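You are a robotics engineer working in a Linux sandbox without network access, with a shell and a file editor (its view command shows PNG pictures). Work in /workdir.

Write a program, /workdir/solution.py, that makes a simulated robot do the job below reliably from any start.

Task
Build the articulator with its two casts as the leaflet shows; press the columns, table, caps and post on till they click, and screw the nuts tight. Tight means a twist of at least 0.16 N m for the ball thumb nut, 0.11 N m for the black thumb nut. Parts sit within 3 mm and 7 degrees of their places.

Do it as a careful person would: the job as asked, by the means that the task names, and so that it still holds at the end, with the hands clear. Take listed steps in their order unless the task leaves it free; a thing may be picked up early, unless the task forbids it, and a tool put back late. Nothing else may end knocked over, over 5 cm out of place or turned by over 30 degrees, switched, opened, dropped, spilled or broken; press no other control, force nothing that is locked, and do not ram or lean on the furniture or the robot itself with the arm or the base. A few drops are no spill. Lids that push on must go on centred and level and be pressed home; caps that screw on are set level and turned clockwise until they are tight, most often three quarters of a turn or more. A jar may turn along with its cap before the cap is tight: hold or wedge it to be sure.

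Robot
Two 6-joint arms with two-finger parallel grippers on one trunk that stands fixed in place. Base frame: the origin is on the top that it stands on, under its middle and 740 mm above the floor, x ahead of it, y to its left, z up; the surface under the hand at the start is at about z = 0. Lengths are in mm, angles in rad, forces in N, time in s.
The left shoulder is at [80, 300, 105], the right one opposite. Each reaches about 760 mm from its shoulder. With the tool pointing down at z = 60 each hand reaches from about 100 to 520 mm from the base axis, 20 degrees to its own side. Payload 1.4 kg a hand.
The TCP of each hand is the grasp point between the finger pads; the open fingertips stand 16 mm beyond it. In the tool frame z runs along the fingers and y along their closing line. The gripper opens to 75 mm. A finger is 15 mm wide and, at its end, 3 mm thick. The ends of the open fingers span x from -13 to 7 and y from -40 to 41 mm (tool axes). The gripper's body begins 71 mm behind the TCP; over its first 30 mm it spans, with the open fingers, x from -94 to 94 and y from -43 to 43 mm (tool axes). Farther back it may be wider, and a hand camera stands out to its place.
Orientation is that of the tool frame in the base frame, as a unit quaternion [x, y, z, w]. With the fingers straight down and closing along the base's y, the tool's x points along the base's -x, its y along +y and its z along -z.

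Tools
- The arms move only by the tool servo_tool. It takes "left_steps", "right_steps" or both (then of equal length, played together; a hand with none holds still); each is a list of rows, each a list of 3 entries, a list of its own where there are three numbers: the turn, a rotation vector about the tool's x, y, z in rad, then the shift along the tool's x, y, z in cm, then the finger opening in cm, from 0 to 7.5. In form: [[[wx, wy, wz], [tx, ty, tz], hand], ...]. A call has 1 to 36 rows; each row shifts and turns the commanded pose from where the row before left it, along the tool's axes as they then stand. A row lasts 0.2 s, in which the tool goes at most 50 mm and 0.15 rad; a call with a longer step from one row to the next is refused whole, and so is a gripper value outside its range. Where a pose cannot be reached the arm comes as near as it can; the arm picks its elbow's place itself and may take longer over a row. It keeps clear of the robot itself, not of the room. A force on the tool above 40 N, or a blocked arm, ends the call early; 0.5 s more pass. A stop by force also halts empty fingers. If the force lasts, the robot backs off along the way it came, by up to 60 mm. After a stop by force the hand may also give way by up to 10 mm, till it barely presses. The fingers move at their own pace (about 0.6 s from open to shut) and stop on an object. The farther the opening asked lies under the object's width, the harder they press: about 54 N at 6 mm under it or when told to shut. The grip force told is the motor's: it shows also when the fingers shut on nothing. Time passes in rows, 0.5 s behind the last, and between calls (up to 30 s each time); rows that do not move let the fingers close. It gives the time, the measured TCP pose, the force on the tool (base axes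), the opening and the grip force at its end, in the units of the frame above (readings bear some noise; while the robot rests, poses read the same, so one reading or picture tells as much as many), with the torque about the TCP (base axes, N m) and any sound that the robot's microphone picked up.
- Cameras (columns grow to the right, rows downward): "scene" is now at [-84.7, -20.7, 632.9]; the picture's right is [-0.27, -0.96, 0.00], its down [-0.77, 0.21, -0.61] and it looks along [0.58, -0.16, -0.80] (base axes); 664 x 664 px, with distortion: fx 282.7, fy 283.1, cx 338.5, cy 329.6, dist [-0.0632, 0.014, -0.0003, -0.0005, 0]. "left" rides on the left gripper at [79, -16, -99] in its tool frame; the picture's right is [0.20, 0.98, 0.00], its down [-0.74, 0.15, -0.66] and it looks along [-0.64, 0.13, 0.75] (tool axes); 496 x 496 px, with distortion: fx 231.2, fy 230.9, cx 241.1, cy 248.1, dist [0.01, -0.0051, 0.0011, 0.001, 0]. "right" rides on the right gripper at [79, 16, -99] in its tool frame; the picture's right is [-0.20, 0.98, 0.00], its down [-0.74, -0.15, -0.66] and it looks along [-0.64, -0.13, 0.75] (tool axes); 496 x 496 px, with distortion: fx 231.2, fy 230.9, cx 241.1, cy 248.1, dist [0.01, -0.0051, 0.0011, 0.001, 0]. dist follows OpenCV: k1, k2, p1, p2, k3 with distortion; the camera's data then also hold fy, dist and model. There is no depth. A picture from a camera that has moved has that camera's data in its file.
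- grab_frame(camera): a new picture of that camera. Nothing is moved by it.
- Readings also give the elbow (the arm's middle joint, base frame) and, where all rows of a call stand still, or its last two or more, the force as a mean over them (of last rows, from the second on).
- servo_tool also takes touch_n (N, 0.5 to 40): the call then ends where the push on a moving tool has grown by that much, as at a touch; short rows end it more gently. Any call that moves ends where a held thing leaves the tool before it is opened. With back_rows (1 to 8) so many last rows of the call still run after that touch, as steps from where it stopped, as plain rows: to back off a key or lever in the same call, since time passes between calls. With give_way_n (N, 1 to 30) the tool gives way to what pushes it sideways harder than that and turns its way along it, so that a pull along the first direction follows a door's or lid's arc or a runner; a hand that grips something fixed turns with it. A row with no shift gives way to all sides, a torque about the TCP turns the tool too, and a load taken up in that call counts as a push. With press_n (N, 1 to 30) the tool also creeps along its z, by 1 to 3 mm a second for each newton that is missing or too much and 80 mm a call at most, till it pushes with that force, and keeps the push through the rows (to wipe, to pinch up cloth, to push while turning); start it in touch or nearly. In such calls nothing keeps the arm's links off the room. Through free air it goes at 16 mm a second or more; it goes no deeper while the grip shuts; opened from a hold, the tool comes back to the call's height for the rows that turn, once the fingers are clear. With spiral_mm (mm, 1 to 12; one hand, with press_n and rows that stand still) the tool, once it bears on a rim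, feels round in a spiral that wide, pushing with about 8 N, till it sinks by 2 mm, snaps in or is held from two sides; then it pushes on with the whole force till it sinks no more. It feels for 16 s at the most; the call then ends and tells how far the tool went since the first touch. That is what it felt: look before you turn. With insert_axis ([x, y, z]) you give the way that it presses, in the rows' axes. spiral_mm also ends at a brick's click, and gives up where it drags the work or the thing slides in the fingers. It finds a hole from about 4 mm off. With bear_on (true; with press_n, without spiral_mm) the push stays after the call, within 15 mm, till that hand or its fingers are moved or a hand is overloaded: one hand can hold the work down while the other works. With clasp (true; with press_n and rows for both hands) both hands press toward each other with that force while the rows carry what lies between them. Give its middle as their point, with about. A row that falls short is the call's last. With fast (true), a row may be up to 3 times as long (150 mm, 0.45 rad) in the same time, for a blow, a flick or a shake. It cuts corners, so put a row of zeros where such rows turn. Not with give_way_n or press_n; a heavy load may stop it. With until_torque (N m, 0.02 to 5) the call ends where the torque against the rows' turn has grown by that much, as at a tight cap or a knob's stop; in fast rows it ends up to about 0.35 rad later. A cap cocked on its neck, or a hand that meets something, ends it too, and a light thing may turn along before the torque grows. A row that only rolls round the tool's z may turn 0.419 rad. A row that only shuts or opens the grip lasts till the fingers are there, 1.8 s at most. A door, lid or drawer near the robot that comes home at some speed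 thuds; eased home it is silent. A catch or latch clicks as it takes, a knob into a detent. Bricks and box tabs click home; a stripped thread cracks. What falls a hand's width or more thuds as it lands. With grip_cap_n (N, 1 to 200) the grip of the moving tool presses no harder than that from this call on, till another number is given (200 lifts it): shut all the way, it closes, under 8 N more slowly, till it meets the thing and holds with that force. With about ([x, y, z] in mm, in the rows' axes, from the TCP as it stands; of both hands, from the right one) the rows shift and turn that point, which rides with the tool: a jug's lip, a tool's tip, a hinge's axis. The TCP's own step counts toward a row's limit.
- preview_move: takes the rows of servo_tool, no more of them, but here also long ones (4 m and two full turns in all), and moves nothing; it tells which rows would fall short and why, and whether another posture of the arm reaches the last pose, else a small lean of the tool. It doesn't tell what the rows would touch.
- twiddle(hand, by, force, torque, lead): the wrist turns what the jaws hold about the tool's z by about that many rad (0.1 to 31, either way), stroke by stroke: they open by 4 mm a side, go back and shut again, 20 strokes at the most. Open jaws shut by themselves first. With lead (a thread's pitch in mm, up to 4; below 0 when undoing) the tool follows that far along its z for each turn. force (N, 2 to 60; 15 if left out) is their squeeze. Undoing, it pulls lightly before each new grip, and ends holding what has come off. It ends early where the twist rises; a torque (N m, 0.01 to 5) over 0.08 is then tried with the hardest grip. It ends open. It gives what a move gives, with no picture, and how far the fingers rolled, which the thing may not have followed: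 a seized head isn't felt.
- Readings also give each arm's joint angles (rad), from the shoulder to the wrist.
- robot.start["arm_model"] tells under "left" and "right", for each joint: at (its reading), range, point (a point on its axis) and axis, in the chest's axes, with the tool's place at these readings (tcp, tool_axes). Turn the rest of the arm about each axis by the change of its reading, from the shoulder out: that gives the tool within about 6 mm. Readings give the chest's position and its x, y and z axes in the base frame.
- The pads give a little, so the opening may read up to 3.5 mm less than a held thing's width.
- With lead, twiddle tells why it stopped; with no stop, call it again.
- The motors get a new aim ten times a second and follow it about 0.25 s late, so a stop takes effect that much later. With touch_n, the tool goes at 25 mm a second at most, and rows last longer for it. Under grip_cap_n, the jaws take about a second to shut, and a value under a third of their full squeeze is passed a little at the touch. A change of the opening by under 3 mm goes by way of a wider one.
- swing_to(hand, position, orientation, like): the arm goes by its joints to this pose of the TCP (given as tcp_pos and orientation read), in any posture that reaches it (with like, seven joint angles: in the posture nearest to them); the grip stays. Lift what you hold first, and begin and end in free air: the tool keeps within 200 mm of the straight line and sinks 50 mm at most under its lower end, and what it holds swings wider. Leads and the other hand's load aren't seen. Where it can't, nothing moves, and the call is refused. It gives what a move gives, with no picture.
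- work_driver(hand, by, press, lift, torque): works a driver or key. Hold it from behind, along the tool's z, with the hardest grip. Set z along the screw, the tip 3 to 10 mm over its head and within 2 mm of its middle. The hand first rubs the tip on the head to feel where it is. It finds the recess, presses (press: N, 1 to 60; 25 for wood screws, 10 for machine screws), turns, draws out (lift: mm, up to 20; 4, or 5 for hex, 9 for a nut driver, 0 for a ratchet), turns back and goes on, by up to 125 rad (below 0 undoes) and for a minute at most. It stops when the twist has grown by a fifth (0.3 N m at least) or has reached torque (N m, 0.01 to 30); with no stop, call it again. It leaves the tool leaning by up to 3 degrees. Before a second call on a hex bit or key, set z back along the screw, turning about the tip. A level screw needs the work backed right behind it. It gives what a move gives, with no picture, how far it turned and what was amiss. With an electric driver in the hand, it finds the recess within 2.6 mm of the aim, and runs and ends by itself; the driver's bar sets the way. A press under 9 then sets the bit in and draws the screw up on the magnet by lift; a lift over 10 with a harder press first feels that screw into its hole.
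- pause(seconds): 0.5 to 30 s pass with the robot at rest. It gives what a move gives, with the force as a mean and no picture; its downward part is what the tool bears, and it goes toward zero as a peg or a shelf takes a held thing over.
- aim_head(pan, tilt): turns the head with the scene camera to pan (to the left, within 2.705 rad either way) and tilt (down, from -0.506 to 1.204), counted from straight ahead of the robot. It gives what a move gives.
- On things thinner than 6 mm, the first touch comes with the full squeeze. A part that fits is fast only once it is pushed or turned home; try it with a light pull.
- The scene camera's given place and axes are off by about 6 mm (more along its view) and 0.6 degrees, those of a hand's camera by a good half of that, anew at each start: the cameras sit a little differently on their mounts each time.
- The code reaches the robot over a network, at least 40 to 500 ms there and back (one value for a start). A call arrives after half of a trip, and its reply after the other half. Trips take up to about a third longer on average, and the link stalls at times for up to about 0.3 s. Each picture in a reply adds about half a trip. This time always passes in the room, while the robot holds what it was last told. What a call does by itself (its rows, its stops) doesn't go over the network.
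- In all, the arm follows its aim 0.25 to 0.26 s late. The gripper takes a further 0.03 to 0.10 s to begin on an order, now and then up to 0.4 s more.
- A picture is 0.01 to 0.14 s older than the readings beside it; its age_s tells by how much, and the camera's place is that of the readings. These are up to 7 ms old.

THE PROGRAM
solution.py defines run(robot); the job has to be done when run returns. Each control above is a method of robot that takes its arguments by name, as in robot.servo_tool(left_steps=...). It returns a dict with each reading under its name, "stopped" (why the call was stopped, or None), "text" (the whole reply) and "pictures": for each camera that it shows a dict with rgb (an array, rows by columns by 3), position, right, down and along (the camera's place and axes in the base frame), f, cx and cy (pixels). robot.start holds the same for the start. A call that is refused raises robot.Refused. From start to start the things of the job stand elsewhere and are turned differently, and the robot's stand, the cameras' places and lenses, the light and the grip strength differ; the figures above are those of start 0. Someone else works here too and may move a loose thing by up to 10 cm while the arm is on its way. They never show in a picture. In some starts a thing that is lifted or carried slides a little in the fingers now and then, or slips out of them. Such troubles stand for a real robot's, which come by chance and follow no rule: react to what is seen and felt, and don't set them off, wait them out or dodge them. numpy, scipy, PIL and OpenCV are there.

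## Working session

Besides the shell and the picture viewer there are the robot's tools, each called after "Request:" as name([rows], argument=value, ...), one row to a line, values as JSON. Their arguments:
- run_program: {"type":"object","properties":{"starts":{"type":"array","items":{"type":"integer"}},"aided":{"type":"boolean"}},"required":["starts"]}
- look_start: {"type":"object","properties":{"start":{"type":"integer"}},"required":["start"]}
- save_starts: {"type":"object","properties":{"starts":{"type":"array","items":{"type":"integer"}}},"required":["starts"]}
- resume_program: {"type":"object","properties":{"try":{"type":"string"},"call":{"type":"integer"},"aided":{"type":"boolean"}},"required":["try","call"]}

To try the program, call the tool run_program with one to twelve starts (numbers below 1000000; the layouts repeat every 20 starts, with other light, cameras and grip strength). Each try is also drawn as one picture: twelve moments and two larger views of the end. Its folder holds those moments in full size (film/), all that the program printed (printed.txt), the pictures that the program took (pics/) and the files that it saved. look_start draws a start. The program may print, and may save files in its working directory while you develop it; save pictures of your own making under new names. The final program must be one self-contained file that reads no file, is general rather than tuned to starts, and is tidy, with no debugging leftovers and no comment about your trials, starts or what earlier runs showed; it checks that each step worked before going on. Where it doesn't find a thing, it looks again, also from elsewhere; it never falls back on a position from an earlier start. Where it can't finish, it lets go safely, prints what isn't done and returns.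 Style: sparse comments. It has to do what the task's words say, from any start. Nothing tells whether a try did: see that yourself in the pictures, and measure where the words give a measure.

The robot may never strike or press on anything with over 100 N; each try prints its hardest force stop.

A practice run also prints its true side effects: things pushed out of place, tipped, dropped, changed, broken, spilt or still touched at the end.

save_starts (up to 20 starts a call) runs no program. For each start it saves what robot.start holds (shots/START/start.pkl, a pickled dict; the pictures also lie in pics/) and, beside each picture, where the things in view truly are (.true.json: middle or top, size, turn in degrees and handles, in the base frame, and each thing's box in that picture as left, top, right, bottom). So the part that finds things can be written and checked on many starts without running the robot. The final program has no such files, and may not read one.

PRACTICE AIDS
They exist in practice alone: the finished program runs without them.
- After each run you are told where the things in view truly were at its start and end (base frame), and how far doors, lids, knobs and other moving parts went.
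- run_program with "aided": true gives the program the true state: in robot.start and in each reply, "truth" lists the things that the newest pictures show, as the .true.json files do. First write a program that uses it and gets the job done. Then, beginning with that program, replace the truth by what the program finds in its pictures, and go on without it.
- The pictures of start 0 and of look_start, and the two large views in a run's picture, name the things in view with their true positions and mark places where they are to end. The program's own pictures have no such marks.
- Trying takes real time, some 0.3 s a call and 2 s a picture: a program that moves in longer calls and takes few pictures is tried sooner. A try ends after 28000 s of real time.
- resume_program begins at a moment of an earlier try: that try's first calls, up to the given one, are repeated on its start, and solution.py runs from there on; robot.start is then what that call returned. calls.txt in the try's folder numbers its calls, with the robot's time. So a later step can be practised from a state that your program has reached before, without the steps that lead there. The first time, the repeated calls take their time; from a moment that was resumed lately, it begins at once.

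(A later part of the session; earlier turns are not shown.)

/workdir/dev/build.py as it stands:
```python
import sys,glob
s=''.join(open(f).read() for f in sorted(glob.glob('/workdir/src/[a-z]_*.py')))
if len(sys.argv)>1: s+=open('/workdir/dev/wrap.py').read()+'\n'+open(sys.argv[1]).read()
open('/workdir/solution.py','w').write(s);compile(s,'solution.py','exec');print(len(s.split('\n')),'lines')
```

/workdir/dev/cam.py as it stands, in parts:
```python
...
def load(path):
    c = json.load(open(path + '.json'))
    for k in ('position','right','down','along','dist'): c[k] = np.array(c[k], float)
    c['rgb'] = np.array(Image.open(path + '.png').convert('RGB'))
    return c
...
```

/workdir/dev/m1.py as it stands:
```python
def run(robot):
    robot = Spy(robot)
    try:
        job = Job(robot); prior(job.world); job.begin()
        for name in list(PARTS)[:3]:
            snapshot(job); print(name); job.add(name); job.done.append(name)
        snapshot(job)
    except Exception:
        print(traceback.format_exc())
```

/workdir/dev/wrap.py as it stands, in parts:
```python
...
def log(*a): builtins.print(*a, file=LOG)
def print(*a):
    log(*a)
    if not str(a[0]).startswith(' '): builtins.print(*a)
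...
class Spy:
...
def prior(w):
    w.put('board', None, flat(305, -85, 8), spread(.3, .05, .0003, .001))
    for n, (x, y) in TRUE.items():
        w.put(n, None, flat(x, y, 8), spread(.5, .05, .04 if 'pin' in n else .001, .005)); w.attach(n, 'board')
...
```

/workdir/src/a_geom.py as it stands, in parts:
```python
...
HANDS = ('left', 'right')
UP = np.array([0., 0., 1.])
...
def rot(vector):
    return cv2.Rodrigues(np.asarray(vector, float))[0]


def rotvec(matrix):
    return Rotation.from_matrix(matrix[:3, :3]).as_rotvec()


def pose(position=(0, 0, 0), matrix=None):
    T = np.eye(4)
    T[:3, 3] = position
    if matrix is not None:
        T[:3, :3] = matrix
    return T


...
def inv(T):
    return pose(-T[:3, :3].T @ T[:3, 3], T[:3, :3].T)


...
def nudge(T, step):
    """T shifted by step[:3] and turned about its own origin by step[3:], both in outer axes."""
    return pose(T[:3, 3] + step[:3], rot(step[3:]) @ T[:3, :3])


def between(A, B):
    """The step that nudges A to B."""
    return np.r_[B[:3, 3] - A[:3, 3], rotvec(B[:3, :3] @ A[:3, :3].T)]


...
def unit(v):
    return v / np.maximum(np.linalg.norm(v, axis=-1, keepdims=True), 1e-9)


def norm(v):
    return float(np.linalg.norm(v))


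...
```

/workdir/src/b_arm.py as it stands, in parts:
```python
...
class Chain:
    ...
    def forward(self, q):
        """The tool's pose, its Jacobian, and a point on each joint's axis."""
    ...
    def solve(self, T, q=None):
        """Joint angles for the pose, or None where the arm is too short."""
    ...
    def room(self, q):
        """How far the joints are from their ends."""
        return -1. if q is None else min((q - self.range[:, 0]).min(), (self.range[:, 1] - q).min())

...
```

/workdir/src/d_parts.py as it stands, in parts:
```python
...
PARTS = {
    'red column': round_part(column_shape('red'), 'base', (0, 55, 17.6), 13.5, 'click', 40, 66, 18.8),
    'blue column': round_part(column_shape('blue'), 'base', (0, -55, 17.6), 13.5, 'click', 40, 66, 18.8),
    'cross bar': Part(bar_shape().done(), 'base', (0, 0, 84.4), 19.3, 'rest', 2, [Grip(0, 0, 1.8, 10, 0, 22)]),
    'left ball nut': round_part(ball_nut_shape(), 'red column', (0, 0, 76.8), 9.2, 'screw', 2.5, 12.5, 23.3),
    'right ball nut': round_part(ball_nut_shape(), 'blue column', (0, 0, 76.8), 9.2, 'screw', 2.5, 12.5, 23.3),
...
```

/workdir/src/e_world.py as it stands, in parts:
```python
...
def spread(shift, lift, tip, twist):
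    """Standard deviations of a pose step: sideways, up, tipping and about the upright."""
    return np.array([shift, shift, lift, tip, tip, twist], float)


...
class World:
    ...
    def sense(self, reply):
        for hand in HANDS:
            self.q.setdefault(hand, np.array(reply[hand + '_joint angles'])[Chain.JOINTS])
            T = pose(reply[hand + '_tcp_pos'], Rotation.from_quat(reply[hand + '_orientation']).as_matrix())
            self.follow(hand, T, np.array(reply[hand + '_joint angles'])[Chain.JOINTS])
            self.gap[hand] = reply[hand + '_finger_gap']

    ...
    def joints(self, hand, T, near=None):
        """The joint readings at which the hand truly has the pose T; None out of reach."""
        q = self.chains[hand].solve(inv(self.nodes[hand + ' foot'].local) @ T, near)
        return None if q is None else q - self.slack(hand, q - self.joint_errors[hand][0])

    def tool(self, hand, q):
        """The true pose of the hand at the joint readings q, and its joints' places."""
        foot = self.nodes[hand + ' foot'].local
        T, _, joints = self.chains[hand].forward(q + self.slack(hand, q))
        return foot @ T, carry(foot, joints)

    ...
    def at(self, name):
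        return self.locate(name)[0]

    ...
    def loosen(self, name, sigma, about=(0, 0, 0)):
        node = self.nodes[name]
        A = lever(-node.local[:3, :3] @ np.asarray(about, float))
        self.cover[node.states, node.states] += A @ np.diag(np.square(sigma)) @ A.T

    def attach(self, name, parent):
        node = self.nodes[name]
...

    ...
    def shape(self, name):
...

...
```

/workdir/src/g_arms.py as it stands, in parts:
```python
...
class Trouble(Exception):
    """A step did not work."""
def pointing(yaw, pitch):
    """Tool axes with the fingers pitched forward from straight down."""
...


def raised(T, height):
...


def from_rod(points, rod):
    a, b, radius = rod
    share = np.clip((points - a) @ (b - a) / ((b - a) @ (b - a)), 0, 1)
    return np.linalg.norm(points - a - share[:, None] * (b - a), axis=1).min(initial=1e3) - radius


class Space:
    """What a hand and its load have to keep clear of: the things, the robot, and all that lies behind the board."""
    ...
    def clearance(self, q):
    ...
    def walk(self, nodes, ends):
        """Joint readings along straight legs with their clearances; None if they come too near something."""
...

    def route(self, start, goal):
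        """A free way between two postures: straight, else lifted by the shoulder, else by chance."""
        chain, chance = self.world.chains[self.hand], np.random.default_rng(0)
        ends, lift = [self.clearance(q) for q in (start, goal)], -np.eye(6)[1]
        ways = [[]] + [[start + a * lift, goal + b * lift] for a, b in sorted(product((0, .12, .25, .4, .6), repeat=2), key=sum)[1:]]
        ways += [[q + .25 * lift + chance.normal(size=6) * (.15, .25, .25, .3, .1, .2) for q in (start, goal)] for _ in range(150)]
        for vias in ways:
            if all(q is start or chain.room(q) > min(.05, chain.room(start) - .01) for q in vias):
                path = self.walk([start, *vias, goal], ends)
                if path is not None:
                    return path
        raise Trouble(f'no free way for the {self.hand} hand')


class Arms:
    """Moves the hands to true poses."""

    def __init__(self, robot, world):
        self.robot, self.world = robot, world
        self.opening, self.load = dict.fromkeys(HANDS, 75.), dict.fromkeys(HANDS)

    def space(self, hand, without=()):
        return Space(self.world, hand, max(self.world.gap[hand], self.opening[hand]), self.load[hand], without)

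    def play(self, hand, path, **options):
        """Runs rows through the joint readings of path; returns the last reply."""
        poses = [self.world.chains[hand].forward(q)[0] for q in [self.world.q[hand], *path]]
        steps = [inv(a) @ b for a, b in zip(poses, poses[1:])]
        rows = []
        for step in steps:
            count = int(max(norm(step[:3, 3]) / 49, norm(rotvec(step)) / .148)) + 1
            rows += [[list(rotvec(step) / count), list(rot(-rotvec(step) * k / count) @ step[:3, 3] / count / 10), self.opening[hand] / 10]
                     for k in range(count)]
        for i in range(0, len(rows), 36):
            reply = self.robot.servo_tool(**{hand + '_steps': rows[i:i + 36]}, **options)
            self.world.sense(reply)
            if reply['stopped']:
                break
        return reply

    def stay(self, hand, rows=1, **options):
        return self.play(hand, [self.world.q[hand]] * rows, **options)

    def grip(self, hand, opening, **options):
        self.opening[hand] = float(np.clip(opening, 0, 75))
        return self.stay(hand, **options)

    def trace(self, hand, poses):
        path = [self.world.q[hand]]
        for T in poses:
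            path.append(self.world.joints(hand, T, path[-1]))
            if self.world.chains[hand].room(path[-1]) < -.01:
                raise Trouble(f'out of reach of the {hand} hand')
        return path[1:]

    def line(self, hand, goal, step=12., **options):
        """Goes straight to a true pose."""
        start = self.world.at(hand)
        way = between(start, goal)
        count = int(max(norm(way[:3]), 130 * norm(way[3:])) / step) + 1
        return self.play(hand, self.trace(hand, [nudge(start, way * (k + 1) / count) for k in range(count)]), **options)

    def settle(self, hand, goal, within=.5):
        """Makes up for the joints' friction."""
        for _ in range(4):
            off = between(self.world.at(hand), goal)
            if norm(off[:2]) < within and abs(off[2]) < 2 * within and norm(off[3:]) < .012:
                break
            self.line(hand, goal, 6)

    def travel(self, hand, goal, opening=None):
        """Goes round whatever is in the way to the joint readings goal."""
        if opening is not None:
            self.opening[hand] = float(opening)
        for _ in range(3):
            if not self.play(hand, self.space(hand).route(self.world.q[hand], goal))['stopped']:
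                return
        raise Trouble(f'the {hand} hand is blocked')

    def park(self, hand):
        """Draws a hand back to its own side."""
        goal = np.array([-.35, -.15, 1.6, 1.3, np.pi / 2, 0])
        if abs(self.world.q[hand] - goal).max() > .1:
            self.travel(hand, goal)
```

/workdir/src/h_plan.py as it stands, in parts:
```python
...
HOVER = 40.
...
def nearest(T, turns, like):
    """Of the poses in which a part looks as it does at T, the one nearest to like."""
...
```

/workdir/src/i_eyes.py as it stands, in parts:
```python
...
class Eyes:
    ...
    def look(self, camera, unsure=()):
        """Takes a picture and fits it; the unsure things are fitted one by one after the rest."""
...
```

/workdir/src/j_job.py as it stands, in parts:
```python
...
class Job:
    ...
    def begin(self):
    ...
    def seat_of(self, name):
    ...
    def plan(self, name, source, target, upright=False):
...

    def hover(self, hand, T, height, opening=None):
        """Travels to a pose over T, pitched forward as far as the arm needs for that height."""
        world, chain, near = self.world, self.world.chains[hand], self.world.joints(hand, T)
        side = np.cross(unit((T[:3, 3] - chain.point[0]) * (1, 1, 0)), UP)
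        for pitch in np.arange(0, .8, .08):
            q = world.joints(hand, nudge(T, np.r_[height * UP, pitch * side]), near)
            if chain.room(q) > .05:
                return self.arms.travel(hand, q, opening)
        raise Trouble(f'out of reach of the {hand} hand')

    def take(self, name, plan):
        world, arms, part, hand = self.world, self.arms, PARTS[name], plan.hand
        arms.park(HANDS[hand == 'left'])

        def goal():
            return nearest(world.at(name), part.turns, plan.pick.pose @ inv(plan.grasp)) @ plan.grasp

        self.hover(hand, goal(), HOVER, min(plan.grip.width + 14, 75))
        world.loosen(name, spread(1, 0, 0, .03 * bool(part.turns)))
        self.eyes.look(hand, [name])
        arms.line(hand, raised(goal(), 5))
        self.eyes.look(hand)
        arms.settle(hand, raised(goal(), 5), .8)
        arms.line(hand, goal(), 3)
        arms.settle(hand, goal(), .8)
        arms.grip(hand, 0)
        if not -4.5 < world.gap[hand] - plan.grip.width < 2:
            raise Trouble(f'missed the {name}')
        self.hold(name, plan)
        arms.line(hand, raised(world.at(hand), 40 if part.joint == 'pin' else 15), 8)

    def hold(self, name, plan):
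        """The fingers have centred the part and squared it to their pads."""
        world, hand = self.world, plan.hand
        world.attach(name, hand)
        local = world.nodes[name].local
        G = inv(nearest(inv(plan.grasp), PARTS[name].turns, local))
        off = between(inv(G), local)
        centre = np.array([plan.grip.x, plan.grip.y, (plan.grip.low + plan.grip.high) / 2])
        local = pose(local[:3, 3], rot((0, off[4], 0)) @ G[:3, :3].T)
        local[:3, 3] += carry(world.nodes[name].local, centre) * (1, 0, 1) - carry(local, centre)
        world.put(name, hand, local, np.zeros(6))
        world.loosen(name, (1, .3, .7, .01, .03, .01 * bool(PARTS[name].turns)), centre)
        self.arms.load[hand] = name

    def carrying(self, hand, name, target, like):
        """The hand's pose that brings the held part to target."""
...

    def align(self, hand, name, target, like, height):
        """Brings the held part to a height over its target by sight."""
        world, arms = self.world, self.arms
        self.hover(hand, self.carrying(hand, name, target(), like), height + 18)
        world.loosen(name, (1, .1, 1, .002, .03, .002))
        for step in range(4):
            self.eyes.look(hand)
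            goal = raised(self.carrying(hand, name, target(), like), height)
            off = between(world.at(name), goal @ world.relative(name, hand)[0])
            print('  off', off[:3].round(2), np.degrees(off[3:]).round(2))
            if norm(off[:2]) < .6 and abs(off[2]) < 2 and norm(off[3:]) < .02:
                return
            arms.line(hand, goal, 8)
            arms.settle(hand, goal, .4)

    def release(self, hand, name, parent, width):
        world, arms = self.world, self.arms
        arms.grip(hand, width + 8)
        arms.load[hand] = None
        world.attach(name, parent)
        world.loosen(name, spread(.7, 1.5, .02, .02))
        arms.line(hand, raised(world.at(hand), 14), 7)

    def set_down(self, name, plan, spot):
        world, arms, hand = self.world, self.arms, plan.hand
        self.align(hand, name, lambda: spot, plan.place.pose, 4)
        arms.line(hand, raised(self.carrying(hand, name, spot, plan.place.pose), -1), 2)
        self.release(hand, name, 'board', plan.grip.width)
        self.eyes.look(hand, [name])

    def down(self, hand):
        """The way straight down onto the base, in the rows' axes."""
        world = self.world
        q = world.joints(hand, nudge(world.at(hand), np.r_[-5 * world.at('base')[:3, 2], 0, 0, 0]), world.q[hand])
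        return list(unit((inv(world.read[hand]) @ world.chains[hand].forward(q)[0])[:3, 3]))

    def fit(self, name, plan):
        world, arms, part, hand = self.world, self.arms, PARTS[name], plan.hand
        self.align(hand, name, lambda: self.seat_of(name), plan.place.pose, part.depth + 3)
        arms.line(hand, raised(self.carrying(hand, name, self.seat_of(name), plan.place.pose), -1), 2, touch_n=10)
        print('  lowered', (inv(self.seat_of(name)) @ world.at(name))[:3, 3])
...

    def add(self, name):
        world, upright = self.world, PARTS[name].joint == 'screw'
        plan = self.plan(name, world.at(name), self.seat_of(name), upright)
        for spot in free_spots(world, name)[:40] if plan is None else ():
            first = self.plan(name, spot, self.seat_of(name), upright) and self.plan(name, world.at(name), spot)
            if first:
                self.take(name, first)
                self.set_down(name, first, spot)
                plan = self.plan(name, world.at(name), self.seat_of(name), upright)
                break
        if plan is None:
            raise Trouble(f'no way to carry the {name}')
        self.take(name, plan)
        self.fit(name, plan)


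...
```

```bash
cd /workdir; cat runs/008_start0/log.txt | cut -c1-330 | head -70; ls runs/008_start0/ov
```

```text
1 t2  l=4rows [  3.2  -0.5 -79.7] [ 0.   -0.25  0.  ] g75 -> [388.8, 297.8, 185.6] F [1.0, -0.7, -1.3] M [-0.03, 0.03, -0.05] gap 74.9 0.0
2 t4  r=4rows [  8.9  -1.5 -79.2] [-0.05 -0.24 -0.  ] g75 -> [372.5, -223.3, 209.0] F [-4.5, -1.1, -4.9] M [0.05, -0.06, -0.03] gap 75.1 0.0
3 t6  l=4rows [ 53.7 103.5 -49. ] [-0.12 -0.14 -0.33] g75 -> [311.7, 390.3, 216.0] F [3.5, 2.4, 3.5] M [-0.05, 0.06, 0.0] gap 74.9 0.1
4 t8  r=5rows [  34.1 -176.8  -25.5] [ 0.17 -0.15  0.33] g75 -> [310.1, -393.2, 215.3] F [3.7, -0.1, 4.0] M [-0.01, 0.03, -0.08] gap 75.1 0.1
5 LOOK scene 1.4s all 0.91 {}
SNAP 5
red column
6 t20  l=21rows [-161.4 -165.   161.8] [0.57 0.08 1.57] g33 -> [420.9, 158.4, 105.6] F [-7.1, 3.2, -3.6] M [-0.01, -0.05, -0.06] gap 33.0 0.0
7 LOOK left 2.7s all 0.87 {'right ball nut': [0.36, 299.0, 0.65, 0.84], 'red column': [0.94, 240.88, 0.78, 0.98]}
8 t25  l=4rows [-9.2 -5.2 33. ] [-0.08 -0.04  0.06] g33 -> [420.8, 143.7, 72.7] F [5.7, -2.9, 1.8] M [-0.01, 0.05, 0.02] gap 33.0 0.0
9 LOOK left 1.2s all 0.89 {}
10 t27  l=1rows [-0.5 -0.3 -2.7] [-0.02 -0.    0.01] g33 -> [419.8, 143.6, 74.5] F [5.8, -2.1, 1.7] M [-0.03, 0.05, 0.05] gap 33.0 0.0
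11 t28  l=1rows [-0.5  0.9 -0.7] [ 0.  0. -0.] g33 -> [421.0, 144.1, 76.5] F [-3.8, 2.0, -2.5] M [-0.01, -0.04, 0.04] gap 33.0 0.1
12 t29  l=3rows [ 0.5 -1.   6.1] [ 0.  0. -0.] g33 -> [420.8, 143.8, 72.1] F [0.4, 0.5, 2.6] M [0.01, 0.04, -0.04] gap 33.0 0.1
13 t30  l=1rows [-0.  -0.3  1.8] [ 0.  0. -0.] g33 -> [421.3, 142.9, 70.2] F [3.4, -1.3, 0.9] M [0.01, 0.04, -0.06] gap 33.0 0.1
14 t31  l=1rows [0. 0. 0.] [0. 0. 0.] g0 -> [421.1, 143.1, 69.8] F [2.6, -0.3, 2.9] M [0.0, 0.0, 0.01] gap 17.7 54.6
15 t32  l=2rows [ -2.5   1.2 -14.7] [ 0.  0. -0.] g0 -> [421.3, 143.2, 81.9] F [-0.2, 0.2, -3.0] M [0.01, -0.02, 0.0] gap 17.7 54.0
16 t34  l=8rows [-147.2 -171.2  -23.5] [-0.   -0.03 -0.27] g0 -> [301.1, -49.8, 121.3] F [-0.8, 2.2, 0.8] M [-0.04, 0.05, -0.08] gap 17.7 53.9
17 LOOK left 1.6s all 0.92 {'red column': [0.94, 215.04, 0.7, 0.65]}
  off [  0.05  -1.85 -18.5 ] [0.07 0.45 0.55]
18 t38  l=3rows [ 2.2 -1.3 18.6] [ 0.    0.01 -0.01] g0 -> [301.5, -51.0, 103.1] F [2.6, -3.0, 1.4] M [0.02, 0.0, -0.01] gap 17.7 53.7
19 t39  l=1rows [-0.6 -0.1  0.4] [-0.  0.  0.] g0 -> [302.2, -51.8, 102.2] F [-4.2, 5.5, -2.1] M [0.01, -0.01, -0.02] gap 17.7 53.9
20 t40  l=1rows [ 0.2 -0.3 -0.7] [0.   0.   0.01] g0 -> [301.7, -53.0, 102.7] F [-5.2, 8.3, -4.5] M [-0.06, -0.03, 0.0] gap 17.7 54.2
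21 t40  l=1rows [ 1.1  0.7 -0.4] [ 0. -0.  0.] g0 -> [302.5, -52.2, 103.6] F [-1.1, 1.9, 0.0] M [-0.01, -0.02, 0.0] gap 17.7 53.9
22 t41  l=1rows [ 1.  -0.4  0.5] [-0. -0.  0.] g0 -> [301.2, -50.2, 100.3] F [4.0, -7.6, 1.3] M [0.0, -0.01, 0.03] gap 17.7 53.9
23 LOOK left 1.2s all 0.92 {'red column': [0.84, 215.13, 0.66, 0.65]}
  off [ 0.63 -2.23  2.82] [-0.7  -0.18  0.08]
24 t44  l=1rows [-2.2 -0.2 -2.7] [ 0.   -0.01 -0.  ] g0 -> [301.7, -51.6, 103.8] F [4.2, -7.2, 1.3] M [0.07, 0.02, 0.0] gap 17.7 54.1
25 t45  l=1rows [-0.1  0.3  0.4] [ 0.  0. -0.] g0 -> [301.8, -51.5, 104.0] F [-1.9, 2.3, -2.7] M [-0.02, -0.02, 0.03] gap 17.7 54.1
26 LOOK left 1.2s all 0.91 {'red column': [0.88, 215.15, 0.68, 0.65]}
  off [-0.29  0.05 -0.88] [0.13 0.28 0.08]
27 t49  l=10rows [ 3.9 -0.9 18.1] [ 0.  0. -0.] g0 touch_n=10 -> [301.4, -51.5, 88.0] F [0.7, -1.0, 2.8] M [-0.28, -0.04, -0.04] gap 17.7 53.6 heard: snap
  lowered [-0.72  0.25  1.2 ]
28 LOOK left 1.4s all 0.91 {'red column': [0.89, 215.19, 0.58, 0.65]}
  seen [-0.19  0.49  1.65]
29 t53  l=10rows [0. 0. 0.] [0. 0. 0.] g0 press_n=25 insert_axis=[0.21, -0.04, 0.98] -> [300.4, -51.1, 84.4] F [-1.1, 1.9, 23.7] M [0.33, 0.42, -0.05] gap 17.7 53.3
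  pressed [-0.5   0.39 -2.19]
30 t54  l=1rows [0. 0. 0.] [0. 0. 0.] g27 -> [301.4, -52.0, 72.2] F [-0.1, 0.0, 1.6] M [0.02, 0.06, 0.0] gap 26.6 0.0
31 t56  l=3rows [ -3.    0.7 -13.7] [-0.  0.  0.] g27 -> [301.9, -53.3, 85.0] F [-3.9, 5.2, -1.7] M [-0.06, 0.03, -0.02] gap 26.6 0.0
32 LOOK left 1.7s all 0.91 {'red column': [0.72, 258.71, 0.55, 0.79]}
  ends [ 0.66 54.82  6.27] [ 0.54 -0.01 14.97]
SNAP 32
blue column
Traceback (most recent call last):
  File "solution.py", line 1480, in run
    snapshot(job); print(name); job.add(name); job.done.append(name)
                                ~~~~~~~^^^^^^
  File "solution.py", line 1391, in add
    self.take(name, plan)
    ~~~~~~~~~^^^^^^^^^^^^
  File "solution.py", line 1297, in take
    self.hover(hand, goal(), HOVER, min(plan.grip.width + 14, 75))
    ~~~~~~~~~~^^^^^^^^^^^^^^^^^^^^^^^^^^^^^^^^^^^^^^^^^^^^^^^^^^^^
  File "solution.py", line 1287, in hover
    return self.arms.travel(hand, q, opening)
           ~~~~~~~~~~~~~~~~^^^^^^^^^^^^^^^^^^
  File "solution.py", line 1146, in travel
    if not self.play(hand, self.space(hand).route(self.world.q[hand], goal))['stopped']:
                           ~~~~~~~~~~~~~~~~~~~~~~^^^^^^^^^^^^^^^^^^^^^^^^^^
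  File "solution.py", line 1082, in route
    raise Trouble(f'no free way for the {self.hand} hand')
<run_path>.Trouble: no free way for the left hand

0005.jpg
0007.jpg
0009.jpg
0017.jpg
0023.jpg
0026.jpg
0028.jpg
0032.jpg
```

```bash
cd /workdir && cat > dev/m2.py <<'E'
def run(robot):
    robot = Spy(robot)
    job = Job(robot); prior(job.world); job.begin(); w, A = job.world, job.arms
    h = 'left'
    A.travel(h, w.joints(h, pose((300, -20, 110), pointing(-1, .14))))
    cmd = [w.read[h].copy()]
    def go(tag, *ds, **k):
        R = cmd[0][:3, :3]
        rows = [[[0, 0, 0], list(R.T @ np.array(d, float) / 10), 7.5] for d in ds]
        r = robot.r.servo_tool(left_steps=rows, **k); before = w.read[h]; w.sense(r)
        cmd[0][:3, 3] += np.sum(ds, 0)
        e = between(cmd[0], w.read[h])
        log(tag, 'cmd', np.sum(ds, 0), 'moved', w.read[h][:3, 3] - before[:3, 3], 'err', e[:3], np.degrees(e[3:]), 'F', r['left_force'], r['time'])
    Z = (0, 0, 0)
    for i in range(3): go('still', Z)
    go('still5', *[Z] * 5)
    for d in [(0, 1, 0)] * 3 + [(0, -1, 0)] * 3 + [(1, 0, 0)] * 3 + [(-1, 0, 0)] * 3 + [(0, 0, 1)] * 2 + [(0, 0, -1)] * 2: go('step', d)
    for i in range(2): go('still', Z)
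    for d in [(0, 1, 0)] * 2 + [(0, -1, 0)] * 2 + [(1, 0, 0)] * 2 + [(-1, 0, 0)] * 2 + [(0, 0, 1)] * 2 + [(0, 0, -1)] * 2: go('step+4', d, Z, Z, Z, Z)
    for d in [(0, 0, 0), (0, 1, 0), (0, -1, 0), (1, 0, 0), (-1, 0, 0), (0, 0, 0)]: go('updown', np.add(d, (0, 0, 5)), (0, 0, -2), (0, 0, -2), (0, 0, -1))
    for d in [(0, .3, 0)] * 4 + [(0, -.3, 0)] * 4: go('tiny', d)
    for i in range(3): go('desc', *[(0, 0, -2)] * 3)
    go('still5', *[Z] * 5)
    for i in range(3): go('asc', *[(0, 0, 2)] * 3)
    for i in range(3): go('desc touch', *[(0, 0, -2)] * 3, touch_n=5)
E
python3 dev/build.py dev/m2.py
```

```text
1500 lines
```

Request:
run_program(starts=[0,3])

```text
start 0: the program ran to its end; ended at 78 s after 64 calls; force stops 0; side effects: none; picture: runs/009_start0/film.png
truly, at the start (base frame, mm): cross bar middle [230.0, 55.0, 13.0], turned -90.0 degrees; green mounting plate middle [225.0, -200.0, 16.0], turned -90.0 degrees; yellow lower cast middle [230.0, -297.0, 28.0], turned -90.0 degrees; pink wax bite middle [327.0, 60.0, 14.0], turned -90.0 degrees; orange mounting plate middle [320.0, -240.0, 22.0], turned -90.0 degrees; upper frame middle [371.0, -360.0, 21.0], turned -90.0 degrees; yellow lock pin middle [415.0, -170.0, 37.0], turned -90.0 degrees; yellow lock pin middle [415.0, -210.0, 37.0], turned -90.0 degrees; incisal pin middle [415.0, -250.0, 73.0], turned -90.0 degrees; red column middle [420.0, 155.0, 51.0], turned -90.0 degrees; blue column middle [420.0, 220.0, 51.0], turned -90.0 degrees; ball thumb nut middle [360.0, 155.0, 24.0], turned -90.0 degrees; ball thumb nut middle [360.0, 220.0, 24.0], turned -90.0 degrees; incisal table middle [300.0, 155.0, 14.0], turned -90.0 degrees; black thumb nut middle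 [405.0, -50.0, 15.0], turned -90.0 degrees; teal condyle cap middle [240.0, 160.0, 14.0], turned -90.0 degrees
truly, at the end (base frame, mm): cross bar middle [230.0, 55.0, 13.0], turned -90.0 degrees; green mounting plate middle [225.0, -200.0, 16.0], turned -90.0 degrees; yellow lower cast middle [230.0, -297.0, 28.0], turned -90.0 degrees; pink wax bite middle [327.0, 60.0, 14.0], turned -90.0 degrees; blue upper cast middle [230.0, -394.0, 32.0], turned -90.0 degrees; orange mounting plate middle [320.0, -240.0, 22.0], turned -90.0 degrees; upper frame middle [371.0, -360.0, 21.0], turned -90.0 degrees; yellow lock pin middle [415.0, -170.0, 37.0], turned -90.0 degrees; yellow lock pin middle [415.0, -210.0, 37.0], turned -90.0 degrees; incisal pin middle [415.0, -250.0, 73.0], turned -90.0 degrees; red column middle [420.0, 155.0, 51.0], turned -90.0 degrees; blue column middle [420.0, 220.0, 51.0], turned -90.0 degrees; ball thumb nut middle [360.0, 155.0, 24.0], turned -90.0 degrees; ball thumb nut middle [360.0, 220.0, 24.0], turned -90.0 degrees; incisal table middle [300.0, 155.0, 14.0], turned -90.0 degrees; teal condyle cap middle [240.0, 160.0, 14.0], turned -90.0 degrees

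start 3: the program ran to its end; ended at 78 s after 64 calls; force stops 0; side effects: none; picture: runs/009_start3/film.png
truly, at the start (base frame, mm): cross bar middle [230.0, 55.0, 13.0], turned -90.0 degrees; green mounting plate middle [225.0, -200.0, 16.0], turned -90.0 degrees; yellow lower cast middle [230.0, -297.0, 28.0], turned -90.0 degrees; pink wax bite middle [327.0, 60.0, 14.0], turned -90.0 degrees; orange mounting plate middle [320.0, -240.0, 22.0], turned -90.0 degrees; upper frame middle [371.0, -360.0, 21.0], turned -90.0 degrees; yellow lock pin middle [415.0, -170.0, 37.0], turned -90.0 degrees; yellow lock pin middle [415.0, -210.0, 37.0], turned -90.0 degrees; incisal pin middle [415.0, -250.0, 73.0], turned -90.0 degrees; red column middle [420.0, 155.0, 51.0], turned -90.0 degrees; blue column middle [420.0, 220.0, 51.0], turned -90.0 degrees; ball thumb nut middle [360.0, 155.0, 24.0], turned -90.0 degrees; ball thumb nut middle [360.0, 220.0, 24.0], turned -90.0 degrees; incisal table middle [300.0, 155.0, 14.0], turned -90.0 degrees; black thumb nut middle [405.0, -50.0, 15.0], turned -90.0 degrees; teal condyle cap middle [240.0, 160.0, 14.0], turned -90.0 degrees
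truly, at the end (base frame, mm): cross bar middle [230.0, 55.0, 13.0], turned -90.0 degrees; green mounting plate middle [225.0, -200.0, 16.0], turned -90.0 degrees; yellow lower cast middle [230.0, -297.0, 28.0], turned -90.0 degrees; pink wax bite middle [327.0, 60.0, 14.0], turned -90.0 degrees; blue upper cast middle [230.0, -394.0, 32.0], turned -90.0 degrees; orange mounting plate middle [320.0, -240.0, 22.0], turned -90.0 degrees; upper frame middle [371.0, -360.0, 21.0], turned -90.0 degrees; yellow lock pin middle [415.0, -170.0, 37.0], turned -90.0 degrees; yellow lock pin middle [415.0, -210.0, 37.0], turned -90.0 degrees; incisal pin middle [415.0, -250.0, 73.0], turned -90.0 degrees; red column middle [420.0, 155.0, 51.0], turned -90.0 degrees; blue column middle [420.0, 220.0, 51.0], turned -90.0 degrees; ball thumb nut middle [360.0, 155.0, 24.0], turned -90.0 degrees; ball thumb nut middle [360.0, 220.0, 24.0], turned -90.0 degrees; incisal table middle [300.0, 155.0, 14.0], turned -90.0 degrees; teal condyle cap middle [240.0, 160.0, 14.0], turned -90.0 degrees
```

```bash
cd /workdir; tail -n +7 runs/009_start0/log.txt | sed 's/  */ /g; s/\[ /[/g' | cut -c1-140
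```

```text
still cmd [0 0 0] moved [-0.3 0.1 -0.4] err [-0.3 0.1 -0.4] [0. 0. 0.] F [0.8, -2.1, 2.1] 13.3
still cmd [0 0 0] moved [0. 0.1 -0.1] err [-0.3 0.2 -0.5] [0. 0. 0.] F [1.4, -2.4, 1.5] 14.1
still cmd [0 0 0] moved [0. 0. 0.] err [-0.3 0.2 -0.5] [0. 0. 0.] F [1.1, -2.3, 1.5] 14.9
still5 cmd [0 0 0] moved [0. 0. 0.] err [-0.3 0.2 -0.5] [0. 0. 0.] F [0.8, -1.3, 1.4] 16.6
step cmd [0 1 0] moved [-0.3 0.8 0.1] err [-0.6 0. -0.4] [0.16 0.04 -0.1 ] F [4.9, -5.2, 1.8] 17.4
step cmd [0 1 0] moved [-0.5 0.9 -0.1] err [-1.1 -0.1 -0.5] [0.22 0.14 -0.1 ] F [3.8, -5.6, 1.6] 18.2
step cmd [0 1 0] moved [-0.7 1.2 0. ] err [-1.8 0.1 -0.5] [0.22 0.14 -0.1 ] F [4.8, -6.5, 1.9] 19.0
step cmd [0 -1 0] moved [0.3 -1.2 1.5] err [-1.5 -0.1 1. ] [0.01 -0. -0.1 ] F [-0.4, 2.3, -1.1] 19.9
step cmd [0 -1 0] moved [-0.3 -0.1 -0.2] err [-1.8 0.8 0.8] [0. -0.01 -0.15] F [1.6, -2.9, 1.6] 20.7
step cmd [0 -1 0] moved [0.4 -1.2 0.3] err [-1.4 0.6 1.1] [-0.15 -0.06 -0.16] F [-3.3, 4.9, -2.1] 21.5
step cmd [1 0 0] moved [1. -0.6 0.7] err [-1.4 0. 1.8] [-0.21 -0.16 -0.15] F [-4.9, 6.6, -3.1] 22.3
step cmd [1 0 0] moved [1. 0.1 -0.6] err [-1.4 0.1 1.2] [-0.21 -0.15 0. ] F [-0.1, 0.0, 1.2] 23.1
step cmd [1 0 0] moved [0.8 -0.3 -0.2] err [-1.6 -0.2 1. ] [-0.21 -0.15 0. ] F [-4.7, 5.7, -2.5] 24.0
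step cmd [-1 0 0] moved [-1.1 0.7 -1.2] err [-1.7 0.5 -0.2] [0. 0. 0.] F [4.0, -5.1, 2.3] 24.8
step cmd [-1 0 0] moved [-0.3 0. -0.1] err [-1. 0.5 -0.3] [0. -0.01 -0.15] F [0.6, -1.7, -1.1] 25.6
step cmd [-1 0 0] moved [-1.3 -0.2 -0.1] err [-1.3 0.3 -0.4] [0.17 0.03 -0.25] F [5.2, -7.4, 1.6] 26.4
step cmd [0 0 1] moved [-0.2 0. 0.2] err [-1.5 0.3 -1.2] [0.17 0.03 -0.25] F [0.2, -0.8, -1.5] 27.3
step cmd [0 0 1] moved [0.1 1. 1.4] err [-1.4 1.3 -0.8] [0.06 0.09 -0.16] F [0.5, 0.2, -1.9] 28.1
step cmd [0 0 -1] moved [0.7 -0.8 0.6] err [-0.7 0.5 0.8] [0. -0.01 -0.15] F [1.1, -1.8, 0.1] 28.9
step cmd [0 0 -1] moved [-0.4 0.2 -1.2] err [-1.1 0.7 0.6] [0.07 0.09 -0.26] F [3.8, -5.0, 2.6] 29.7
still cmd [0 0 0] moved [-0.4 0.5 -0.6] err [-1.5 1.2 0. ] [0.22 0.13 -0.26] F [2.2, -5.3, 0.6] 30.6
still cmd [0 0 0] moved [0. 0. 0.] err [-1.5 1.2 0. ] [0.22 0.13 -0.26] F [3.4, -4.6, 1.2] 31.4
step+4 cmd [0 1 0] moved [-0.3 1.5 0. ] err [-1.8 1.7 0. ] [0.27 0.24 -0.1 ] F [3.8, -5.2, 0.8] 33.0
step+4 cmd [0 1 0] moved [0.3 0.4 0. ] err [-1.5 1.1 0. ] [0.26 0.25 -0. ] F [2.8, -4.6, 1.2] 34.6
step+4 cmd [0 -1 0] moved [-0.2 -0.6 0.2] err [-1.7 1.5 0.2] [0.22 0.14 -0.1 ] F [-0.9, -0.2, -1.7] 36.3
step+4 cmd [0 -1 0] moved [1.2 -2.4 1.9] err [-0.5 0.1 2.1] [-0.2 -0.16 -0.26] F [-1.2, 2.5, 0.2] 37.9
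step+4 cmd [1 0 0] moved [0.7 -0.4 -0.3] err [-0.8 -0.3 1.8] [-0.21 -0.16 -0.15] F [-4.0, 4.7, -1.7] 39.5
step+4 cmd [1 0 0] moved [0.1 -0.1 0. ] err [-1.7 -0.4 1.8] [-0.21 -0.16 -0.15] F [-3.8, 3.7, -1.9] 41.2
step+4 cmd [-1 0 0] moved [0. 0. 0.] err [-0.7 -0.4 1.8] [-0.21 -0.16 -0.15] F [-3.8, 4.4, -1.7] 42.8
step+4 cmd [-1 0 0] moved [-1. 1. -1.3] err [-0.7 0.6 0.5] [0.06 0.09 -0.16] F [2.0, -2.3, 1.8] 44.4
step+4 cmd [0 0 1] moved [-0.3 -0.2 0.2] err [-1. 0.4 -0.3] [0.07 0.09 -0.26] F [0.6, 0.7, -1.7] 46.0
step+4 cmd [0 0 1] moved [-0.6 -0.1 0.6] err [-1.6 0.3 -0.7] [0.07 0.07 -0.41] F [1.7, -2.7, -1.3] 47.6
step+4 cmd [0 0 -1] moved [0.1 -0.1 -0.1] err [-1.5 0.2 0.2] [0.07 0.07 -0.41] F [0.5, 0.5, -1.4] 49.3
step+4 cmd [0 0 -1] moved [-0.1 0.1 -0.4] err [-1.6 0.3 0.8] [0.07 0.07 -0.41] F [4.1, -2.5, 1.4] 50.9
updown cmd [0 0 0] moved [-0.1 0.1 1.5] err [-1.7 0.4 2.3] [0.07 0.07 -0.41] F [2.0, -2.7, 1.4] 52.3
updown cmd [0 1 0] moved [0.3 1.6 -2.4] err [-1.4 1. -0.1] [0.21 0.14 -0.16] F [3.7, -5.4, 1.4] 53.7
updown cmd [0 -1 0] moved [-0.2 -1.3 0.5] err [-1.6 0.7 0.4] [0.07 0.09 -0.26] F [2.3, -3.7, 1.2] 55.2
updown cmd [1 0 0] moved [1.1 -1.2 2.4] err [-1.5 -0.5 2.8] [-0.14 -0.06 -0.26] F [0.3, -0.1, 1.5] 56.6
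updown cmd [-1 0 0] moved [-0.5 0.9 -1.9] err [-1. 0.4 0.9] [0.01 -0.02 -0.26] F [3.6, -4.5, 2.9] 58.0
updown cmd [0 0 0] moved [0. -0.2 0.5] err [-1. 0.2 1.4] [0.01 -0.02 -0.26] F [1.7, -1.9, 2.6] 59.4
tiny cmd [0. 0.3 0. ] moved [0. 0. 0.] err [-1. -0.1 1.4] [0.01 -0.02 -0.26] F [1.5, -0.7, 1.5] 60.2
tiny cmd [0. 0.3 0. ] moved [0. 0. -0.1] err [-1. -0.4 1.3] [0.01 -0.02 -0.26] F [1.2, -0.9, 1.8] 61.1
tiny cmd [0. 0.3 0. ] moved [0. 0.8 -1.4] err [-1. 0.1 -0.1] [0.22 0.13 -0.26] F [2.8, -3.4, 2.9] 61.9
tiny cmd [0. 0.3 0. ] moved [0.4 0.1 0.1] err [-0.6 -0.1 0. ] [0.16 0.04 -0.15] F [-2.5, 1.0, -1.9] 62.7
tiny cmd [0. -0.3 0. ] moved [0. 0. 0.1] err [-0.6 0.2 0.1] [0.16 0.04 -0.15] F [-0.3, 0.7, -2.0] 63.5
tiny cmd [0. -0.3 0. ] moved [0. 0. 0.] err [-0.6 0.5 0.1] [0.16 0.04 -0.15] F [-0.2, 0.4, -1.6] 64.4
tiny cmd [0. -0.3 0. ] moved [0. -0.1 0.1] err [-0.6 0.7 0.2] [0.16 0.04 -0.15] F [-0.7, 1.2, -1.4] 65.2
tiny cmd [0. -0.3 0. ] moved [-0.4 -0.7 -0.2] err [-1. 0.3 0. ] [0.07 0.09 -0.26] F [2.1, -3.9, 1.5] 66.0
desc cmd [0 0 -6] moved [-0.3 0.3 -5.5] err [-1.3 0.6 0.5] [0.22 0.13 -0.26] F [4.4, -5.3, 0.9] 67.3
desc cmd [0 0 -6] moved [0.5 0.3 -6.1] err [-0.8 0.9 0.4] [0.16 0.04 -0.15] F [2.9, -4.1, 0.7] 68.5
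desc cmd [0 0 -6] moved [0.2 -0.8 -6.2] err [-0.6 0.1 0.2] [0.07 0.09 -0.26] F [5.9, -7.2, 1.2] 69.7
still5 cmd [0 0 0] moved [-0.1 0.3 -0.4] err [-0.7 0.4 -0.2] [0.22 0.13 -0.26] F [2.9, -4.6, 1.1] 71.3
asc cmd [0 0 6] moved [0.5 -0.3 6.6] err [-0.2 0.1 0.4] [0. -0.01 -0.15] F [-1.3, 2.0, -2.9] 72.5
asc cmd [0 0 6] moved [0.2 -0.8 7.2] err [0. -0.7 1.6] [-0.2 -0.16 -0.26] F [-3.8, 5.0, -2.2] 73.8
asc cmd [0 0 6] moved [0.1 0.4 5.9] err [0.1 -0.3 1.5] [-0.3 -0.11 -0.26] F [-4.7, 5.8, -3.0] 75.0
desc touch cmd [0 0 -6] moved [-0.9 0.8 -2.1] err [-0.8 0.5 5.4] [0.07 0.09 -0.26] F [-1.4, 1.1, -2.1] 76.1
desc touch cmd [0 0 -6] moved [-0.2 0. -1.3] err [-1. 0.5 10.1] [0.07 0.09 -0.26] F [-1.1, 0.7, -1.3] 77.2
desc touch cmd [0 0 -6] moved [0. -0.2 -0.6] err [-1. 0.3 15.5] [0.07 0.09 -0.26] F [-0.8, 1.2, -2.1] 78.4
```

```bash
cd /workdir && python3 - <<'E'
s=open('src/g_arms.py').read()
old=s[s.index("    def route(self"):s.index("class Arms:")]
new='''    def route(self, start, goal):
        """A free way between two postures: straight, else over raised poses, else by chance."""
        world, hand, chance = self.world, self.hand, np.random.default_rng(0)
        ends, heights = [self.clearance(q) for q in (start, goal)], (0, 25, 50, 90, 140)
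        out, back = ([[]] + [[above(world, hand, world.tool(hand, q)[0], h, q) for h in sorted({25, top})] for top in heights[1:]]
                     for q in (start, goal))
        ways = [out[i] + back[k][::-1] for i, k in sorted(product(range(5), repeat=2), key=sum)]
        for _ in range(100):
            jitter = [q + chance.normal(size=6) * (.15, .25, .25, .3, .1, .2) - .25 * np.eye(6)[1] for q in (start, goal)]
            ways.append(out[chance.integers(2)] + jitter + back[chance.integers(2)])
        for vias in ways:
            if all(world.chains[hand].room(q) > .03 for q in vias):
                path = self.walk([start, *vias, goal], ends)
                if path is not None:
                    return path
        raise Trouble(f'no free way for the {hand} hand')


'''
s=s.replace(old,new)
s=s.replace('''def from_rod(''','''def above(world, hand, T, height, near=None):
    """The joint readings for a pose over T, pitched forward as far as the arm needs for that height."""
    chain = world.chains[hand]
    side = np.cross(unit((T[:3, 3] - chain.point[0]) * (1, 1, 0)), UP)
    for pitch in np.arange(0, 1, .06):
        q = world.joints(hand, nudge(T, np.r_[height * UP, pitch * side]), near)
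        if chain.room(q) > .04:
            return q
    return None


def from_rod(''')
old=s[s.index("class Arms:"):]
new='''class Arms:
    """Moves the hands to true poses, and keeps track of the commanded ones."""

    def __init__(self, robot, world):
        self.robot, self.world, self.aim = robot, world, dict(world.read)
        self.opening, self.load = dict.fromkeys(HANDS, 75.), dict.fromkeys(HANDS)

    def play(self, hand, path, free=True, **options):
        """Runs rows through the joint readings of path. Only in free air do readings tell where the command is."""
        poses = [self.aim[hand]] + [self.world.chains[hand].forward(q)[0] for q in path]
        rows = []
        for step in [inv(a) @ b for a, b in zip(poses, poses[1:])] or [np.eye(4)]:
            count = int(max(norm(step[:3, 3]) / 49, norm(rotvec(step)) / .148)) + 1
            turn, shift = rotvec(step) / count, step[:3, 3] / count / 10
            rows += [[turn.tolist(), (rot(-turn * k) @ shift).tolist(), self.opening[hand] / 10] for k in range(count)]
        for i in range(0, len(rows), 36):
            reply = self.robot.servo_tool(**{hand + '_steps': rows[i:i + 36]}, **options)
            self.world.sense(reply)
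            if reply['stopped']:
                break
        off = between(poses[-1], self.world.read[hand])
        adrift = reply['stopped'] or 'out of reach' in reply['text'] or (free and norm(off[:3]) + 100 * norm(off[3:]) > 5)
        self.aim[hand] = nudge(poses[-1], off * (1 if adrift else .3 * (free and len(path) > 0)))
        return reply

    def grip(self, hand, opening, **options):
        self.opening[hand] = float(np.clip(opening, 0, 75))
        return self.play(hand, [], False, **options)

    def trace(self, hand, poses, step):
        """Joint readings along straight lines from the commanded pose through true poses."""
        world = self.world
        q = world.chains[hand].solve(self.aim[hand], world.q[hand])
        path = [world.q[hand] if q is None else q]
        for start, goal in zip([world.tool(hand, path[0])[0], *poses], poses):
            way = between(start, goal)
            count = int(max(norm(way[:3]), 130 * norm(way[3:])) / step) + 1
            for k in range(count):
                path.append(world.joints(hand, nudge(start, way * (k + 1) / count), path[-1]))
                if world.chains[hand].room(path[-1]) < -.01:
                    raise Trouble(f'out of reach of the {hand} hand')
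        return path[1:]

    def line(self, hand, *poses, step=12., **options):
        return self.play(hand, self.trace(hand, poses, step), **options)

    def lift(self, hand, height):
        q = above(self.world, hand, self.world.at(hand), height, self.world.q[hand])
        if q is not None:
            self.line(hand, self.world.tool(hand, q)[0], step=8)

    def travel(self, hand, goal, opening=None):
        """Goes round whatever is in the way to the joint readings goal."""
        if goal is None:
            raise Trouble(f'out of reach of the {hand} hand')
        if opening is not None:
            self.opening[hand] = float(opening)
        for _ in range(3):
            space = Space(self.world, hand, max(self.world.gap[hand], self.opening[hand]), self.load[hand])
            if not self.play(hand, space.route(self.world.q[hand], goal))['stopped']:
                return
        raise Trouble(f'the {hand} hand is blocked')

    def park(self, hand):
        """Draws a hand back to its own side."""
        goal = np.array([-.35, -.15, 1.6, 1.3, np.pi / 2, 0])
        if abs(self.world.q[hand] - goal).max() > .1:
            self.travel(hand, goal)
'''
s=s.replace(old,new)
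open('src/g_arms.py','w').write(s)

s=open('src/j_job.py').read()
old=s[s.index("    def hover(self"):s.index("    def hold(self")]
new='''    def take(self, name, plan):
        world, arms, part, hand = self.world, self.arms, PARTS[name], plan.hand
        arms.park(HANDS[hand == 'left'])

        def goal():
            return nearest(world.at(name), part.turns, plan.pick.pose @ inv(plan.grasp)) @ plan.grasp

        clear = part.shape.high[2] - plan.grip.low
        arms.travel(hand, above(world, hand, goal(), max(clear + 12, HOVER)), min(plan.grip.width + 14, 75))
        world.loosen(name, spread(1, 0, 0, .03 * bool(part.turns)))
        self.eyes.look(hand, [name])
        arms.line(hand, raised(goal(), min(clear + 3, 15)), raised(goal(), 5))
        self.eyes.look(hand)
        arms.line(hand, goal(), step=3)
        arms.grip(hand, 0)
        if not -4.5 < world.gap[hand] - plan.grip.width < 2:
            raise Trouble(f'missed the {name}')
        self.hold(name, plan)
        arms.lift(hand, 42 if part.joint == 'pin' else 15)

'''
s=s.replace(old,new)
old=s[s.index("    def align(self"):s.index("    def add(self")]
new='''    def align(self, hand, name, target, like, height):
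        """Brings the held part to a height over its target by sight."""
        world, arms = self.world, self.arms
        arms.travel(hand, above(world, hand, self.carrying(hand, name, target(), like), height + 16))
        world.loosen(name, (1, .1, 1, .002, .03, .002))
        self.eyes.look(hand)
        for _ in range(3):
            arms.line(hand, raised(self.carrying(hand, name, target(), like), height), step=8)
            self.eyes.look(hand)
            off = self.miss(name, raised(target(), height))
            print('  off', off[:3].round(2), np.degrees(off[3:]).round(2))
            if norm(off[:2]) < 1.6 and abs(off[2]) < 3 and norm(off[3:]) < .025:
                return

    def miss(self, name, target):
        """How far a part is from the target."""
        T = self.world.at(name)
        return between(nearest(target, PARTS[name].turns, T), T)

    def release(self, hand, name, parent, grip):
        world, arms = self.world, self.arms
        arms.load[hand] = None
        world.attach(name, parent)
        world.loosen(name, spread(.7, 1.5, .02, .02))
        arms.grip(hand, grip.width + 8)
        arms.lift(hand, PARTS[name].shape.high[2] - grip.low + 8)

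    def set_down(self, name, plan, spot):
        world, arms, hand = self.world, self.arms, plan.hand
        self.align(hand, name, lambda: spot, plan.place.pose, 4)
        arms.line(hand, raised(self.carrying(hand, name, spot, plan.place.pose), -1), step=2, free=False)
        self.release(hand, name, 'board', plan.grip)
        self.eyes.look(hand, [name])

    def down(self, hand):
        """The way straight down onto the base, in the rows' axes."""
        world = self.world
        q = world.joints(hand, nudge(world.at(hand), np.r_[-5 * world.at('base')[:3, 2], 0, 0, 0]), world.q[hand])
        return unit((inv(world.read[hand]) @ world.chains[hand].forward(q)[0])[:3, 3]).tolist()

    def fit(self, name, plan):
        world, arms, part, hand = self.world, self.arms, PARTS[name], plan.hand
        self.align(hand, name, lambda: self.seat_of(name), plan.place.pose, part.depth + 4)
        goal = self.carrying(hand, name, self.seat_of(name), plan.place.pose)
        reply = arms.line(hand, raised(goal, part.depth + 2), raised(goal, -3), step=2.5, free=False, touch_n=14)
        print('  lowered', self.miss(name, self.seat_of(name)))
        self.eyes.look(hand)
        print('  seen', self.miss(name, self.seat_of(name)))
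        if part.joint == 'click' and 'heard' not in reply['text']:
            arms.line(hand, raised(goal, -12), step=2, free=False)
            print('  pressed', self.miss(name, self.seat_of(name)))
        arms.line(hand, raised(goal, max(self.miss(name, self.seat_of(name))[2], 0)), step=4, free=False)
        self.release(hand, name, part.on, plan.grip)
        self.eyes.look(hand, [name])
        print('  ends', world.nodes[name].local[:3, 3], np.degrees(rotvec(world.nodes[name].local)))

'''
s=s.replace(old,new)
open('src/j_job.py','w').write(s)
E
sed -i 's/\[:3\]:/[:4]:/' dev/m1.py; python3 dev/build.py dev/m1.py
```

```text
1493 lines
```

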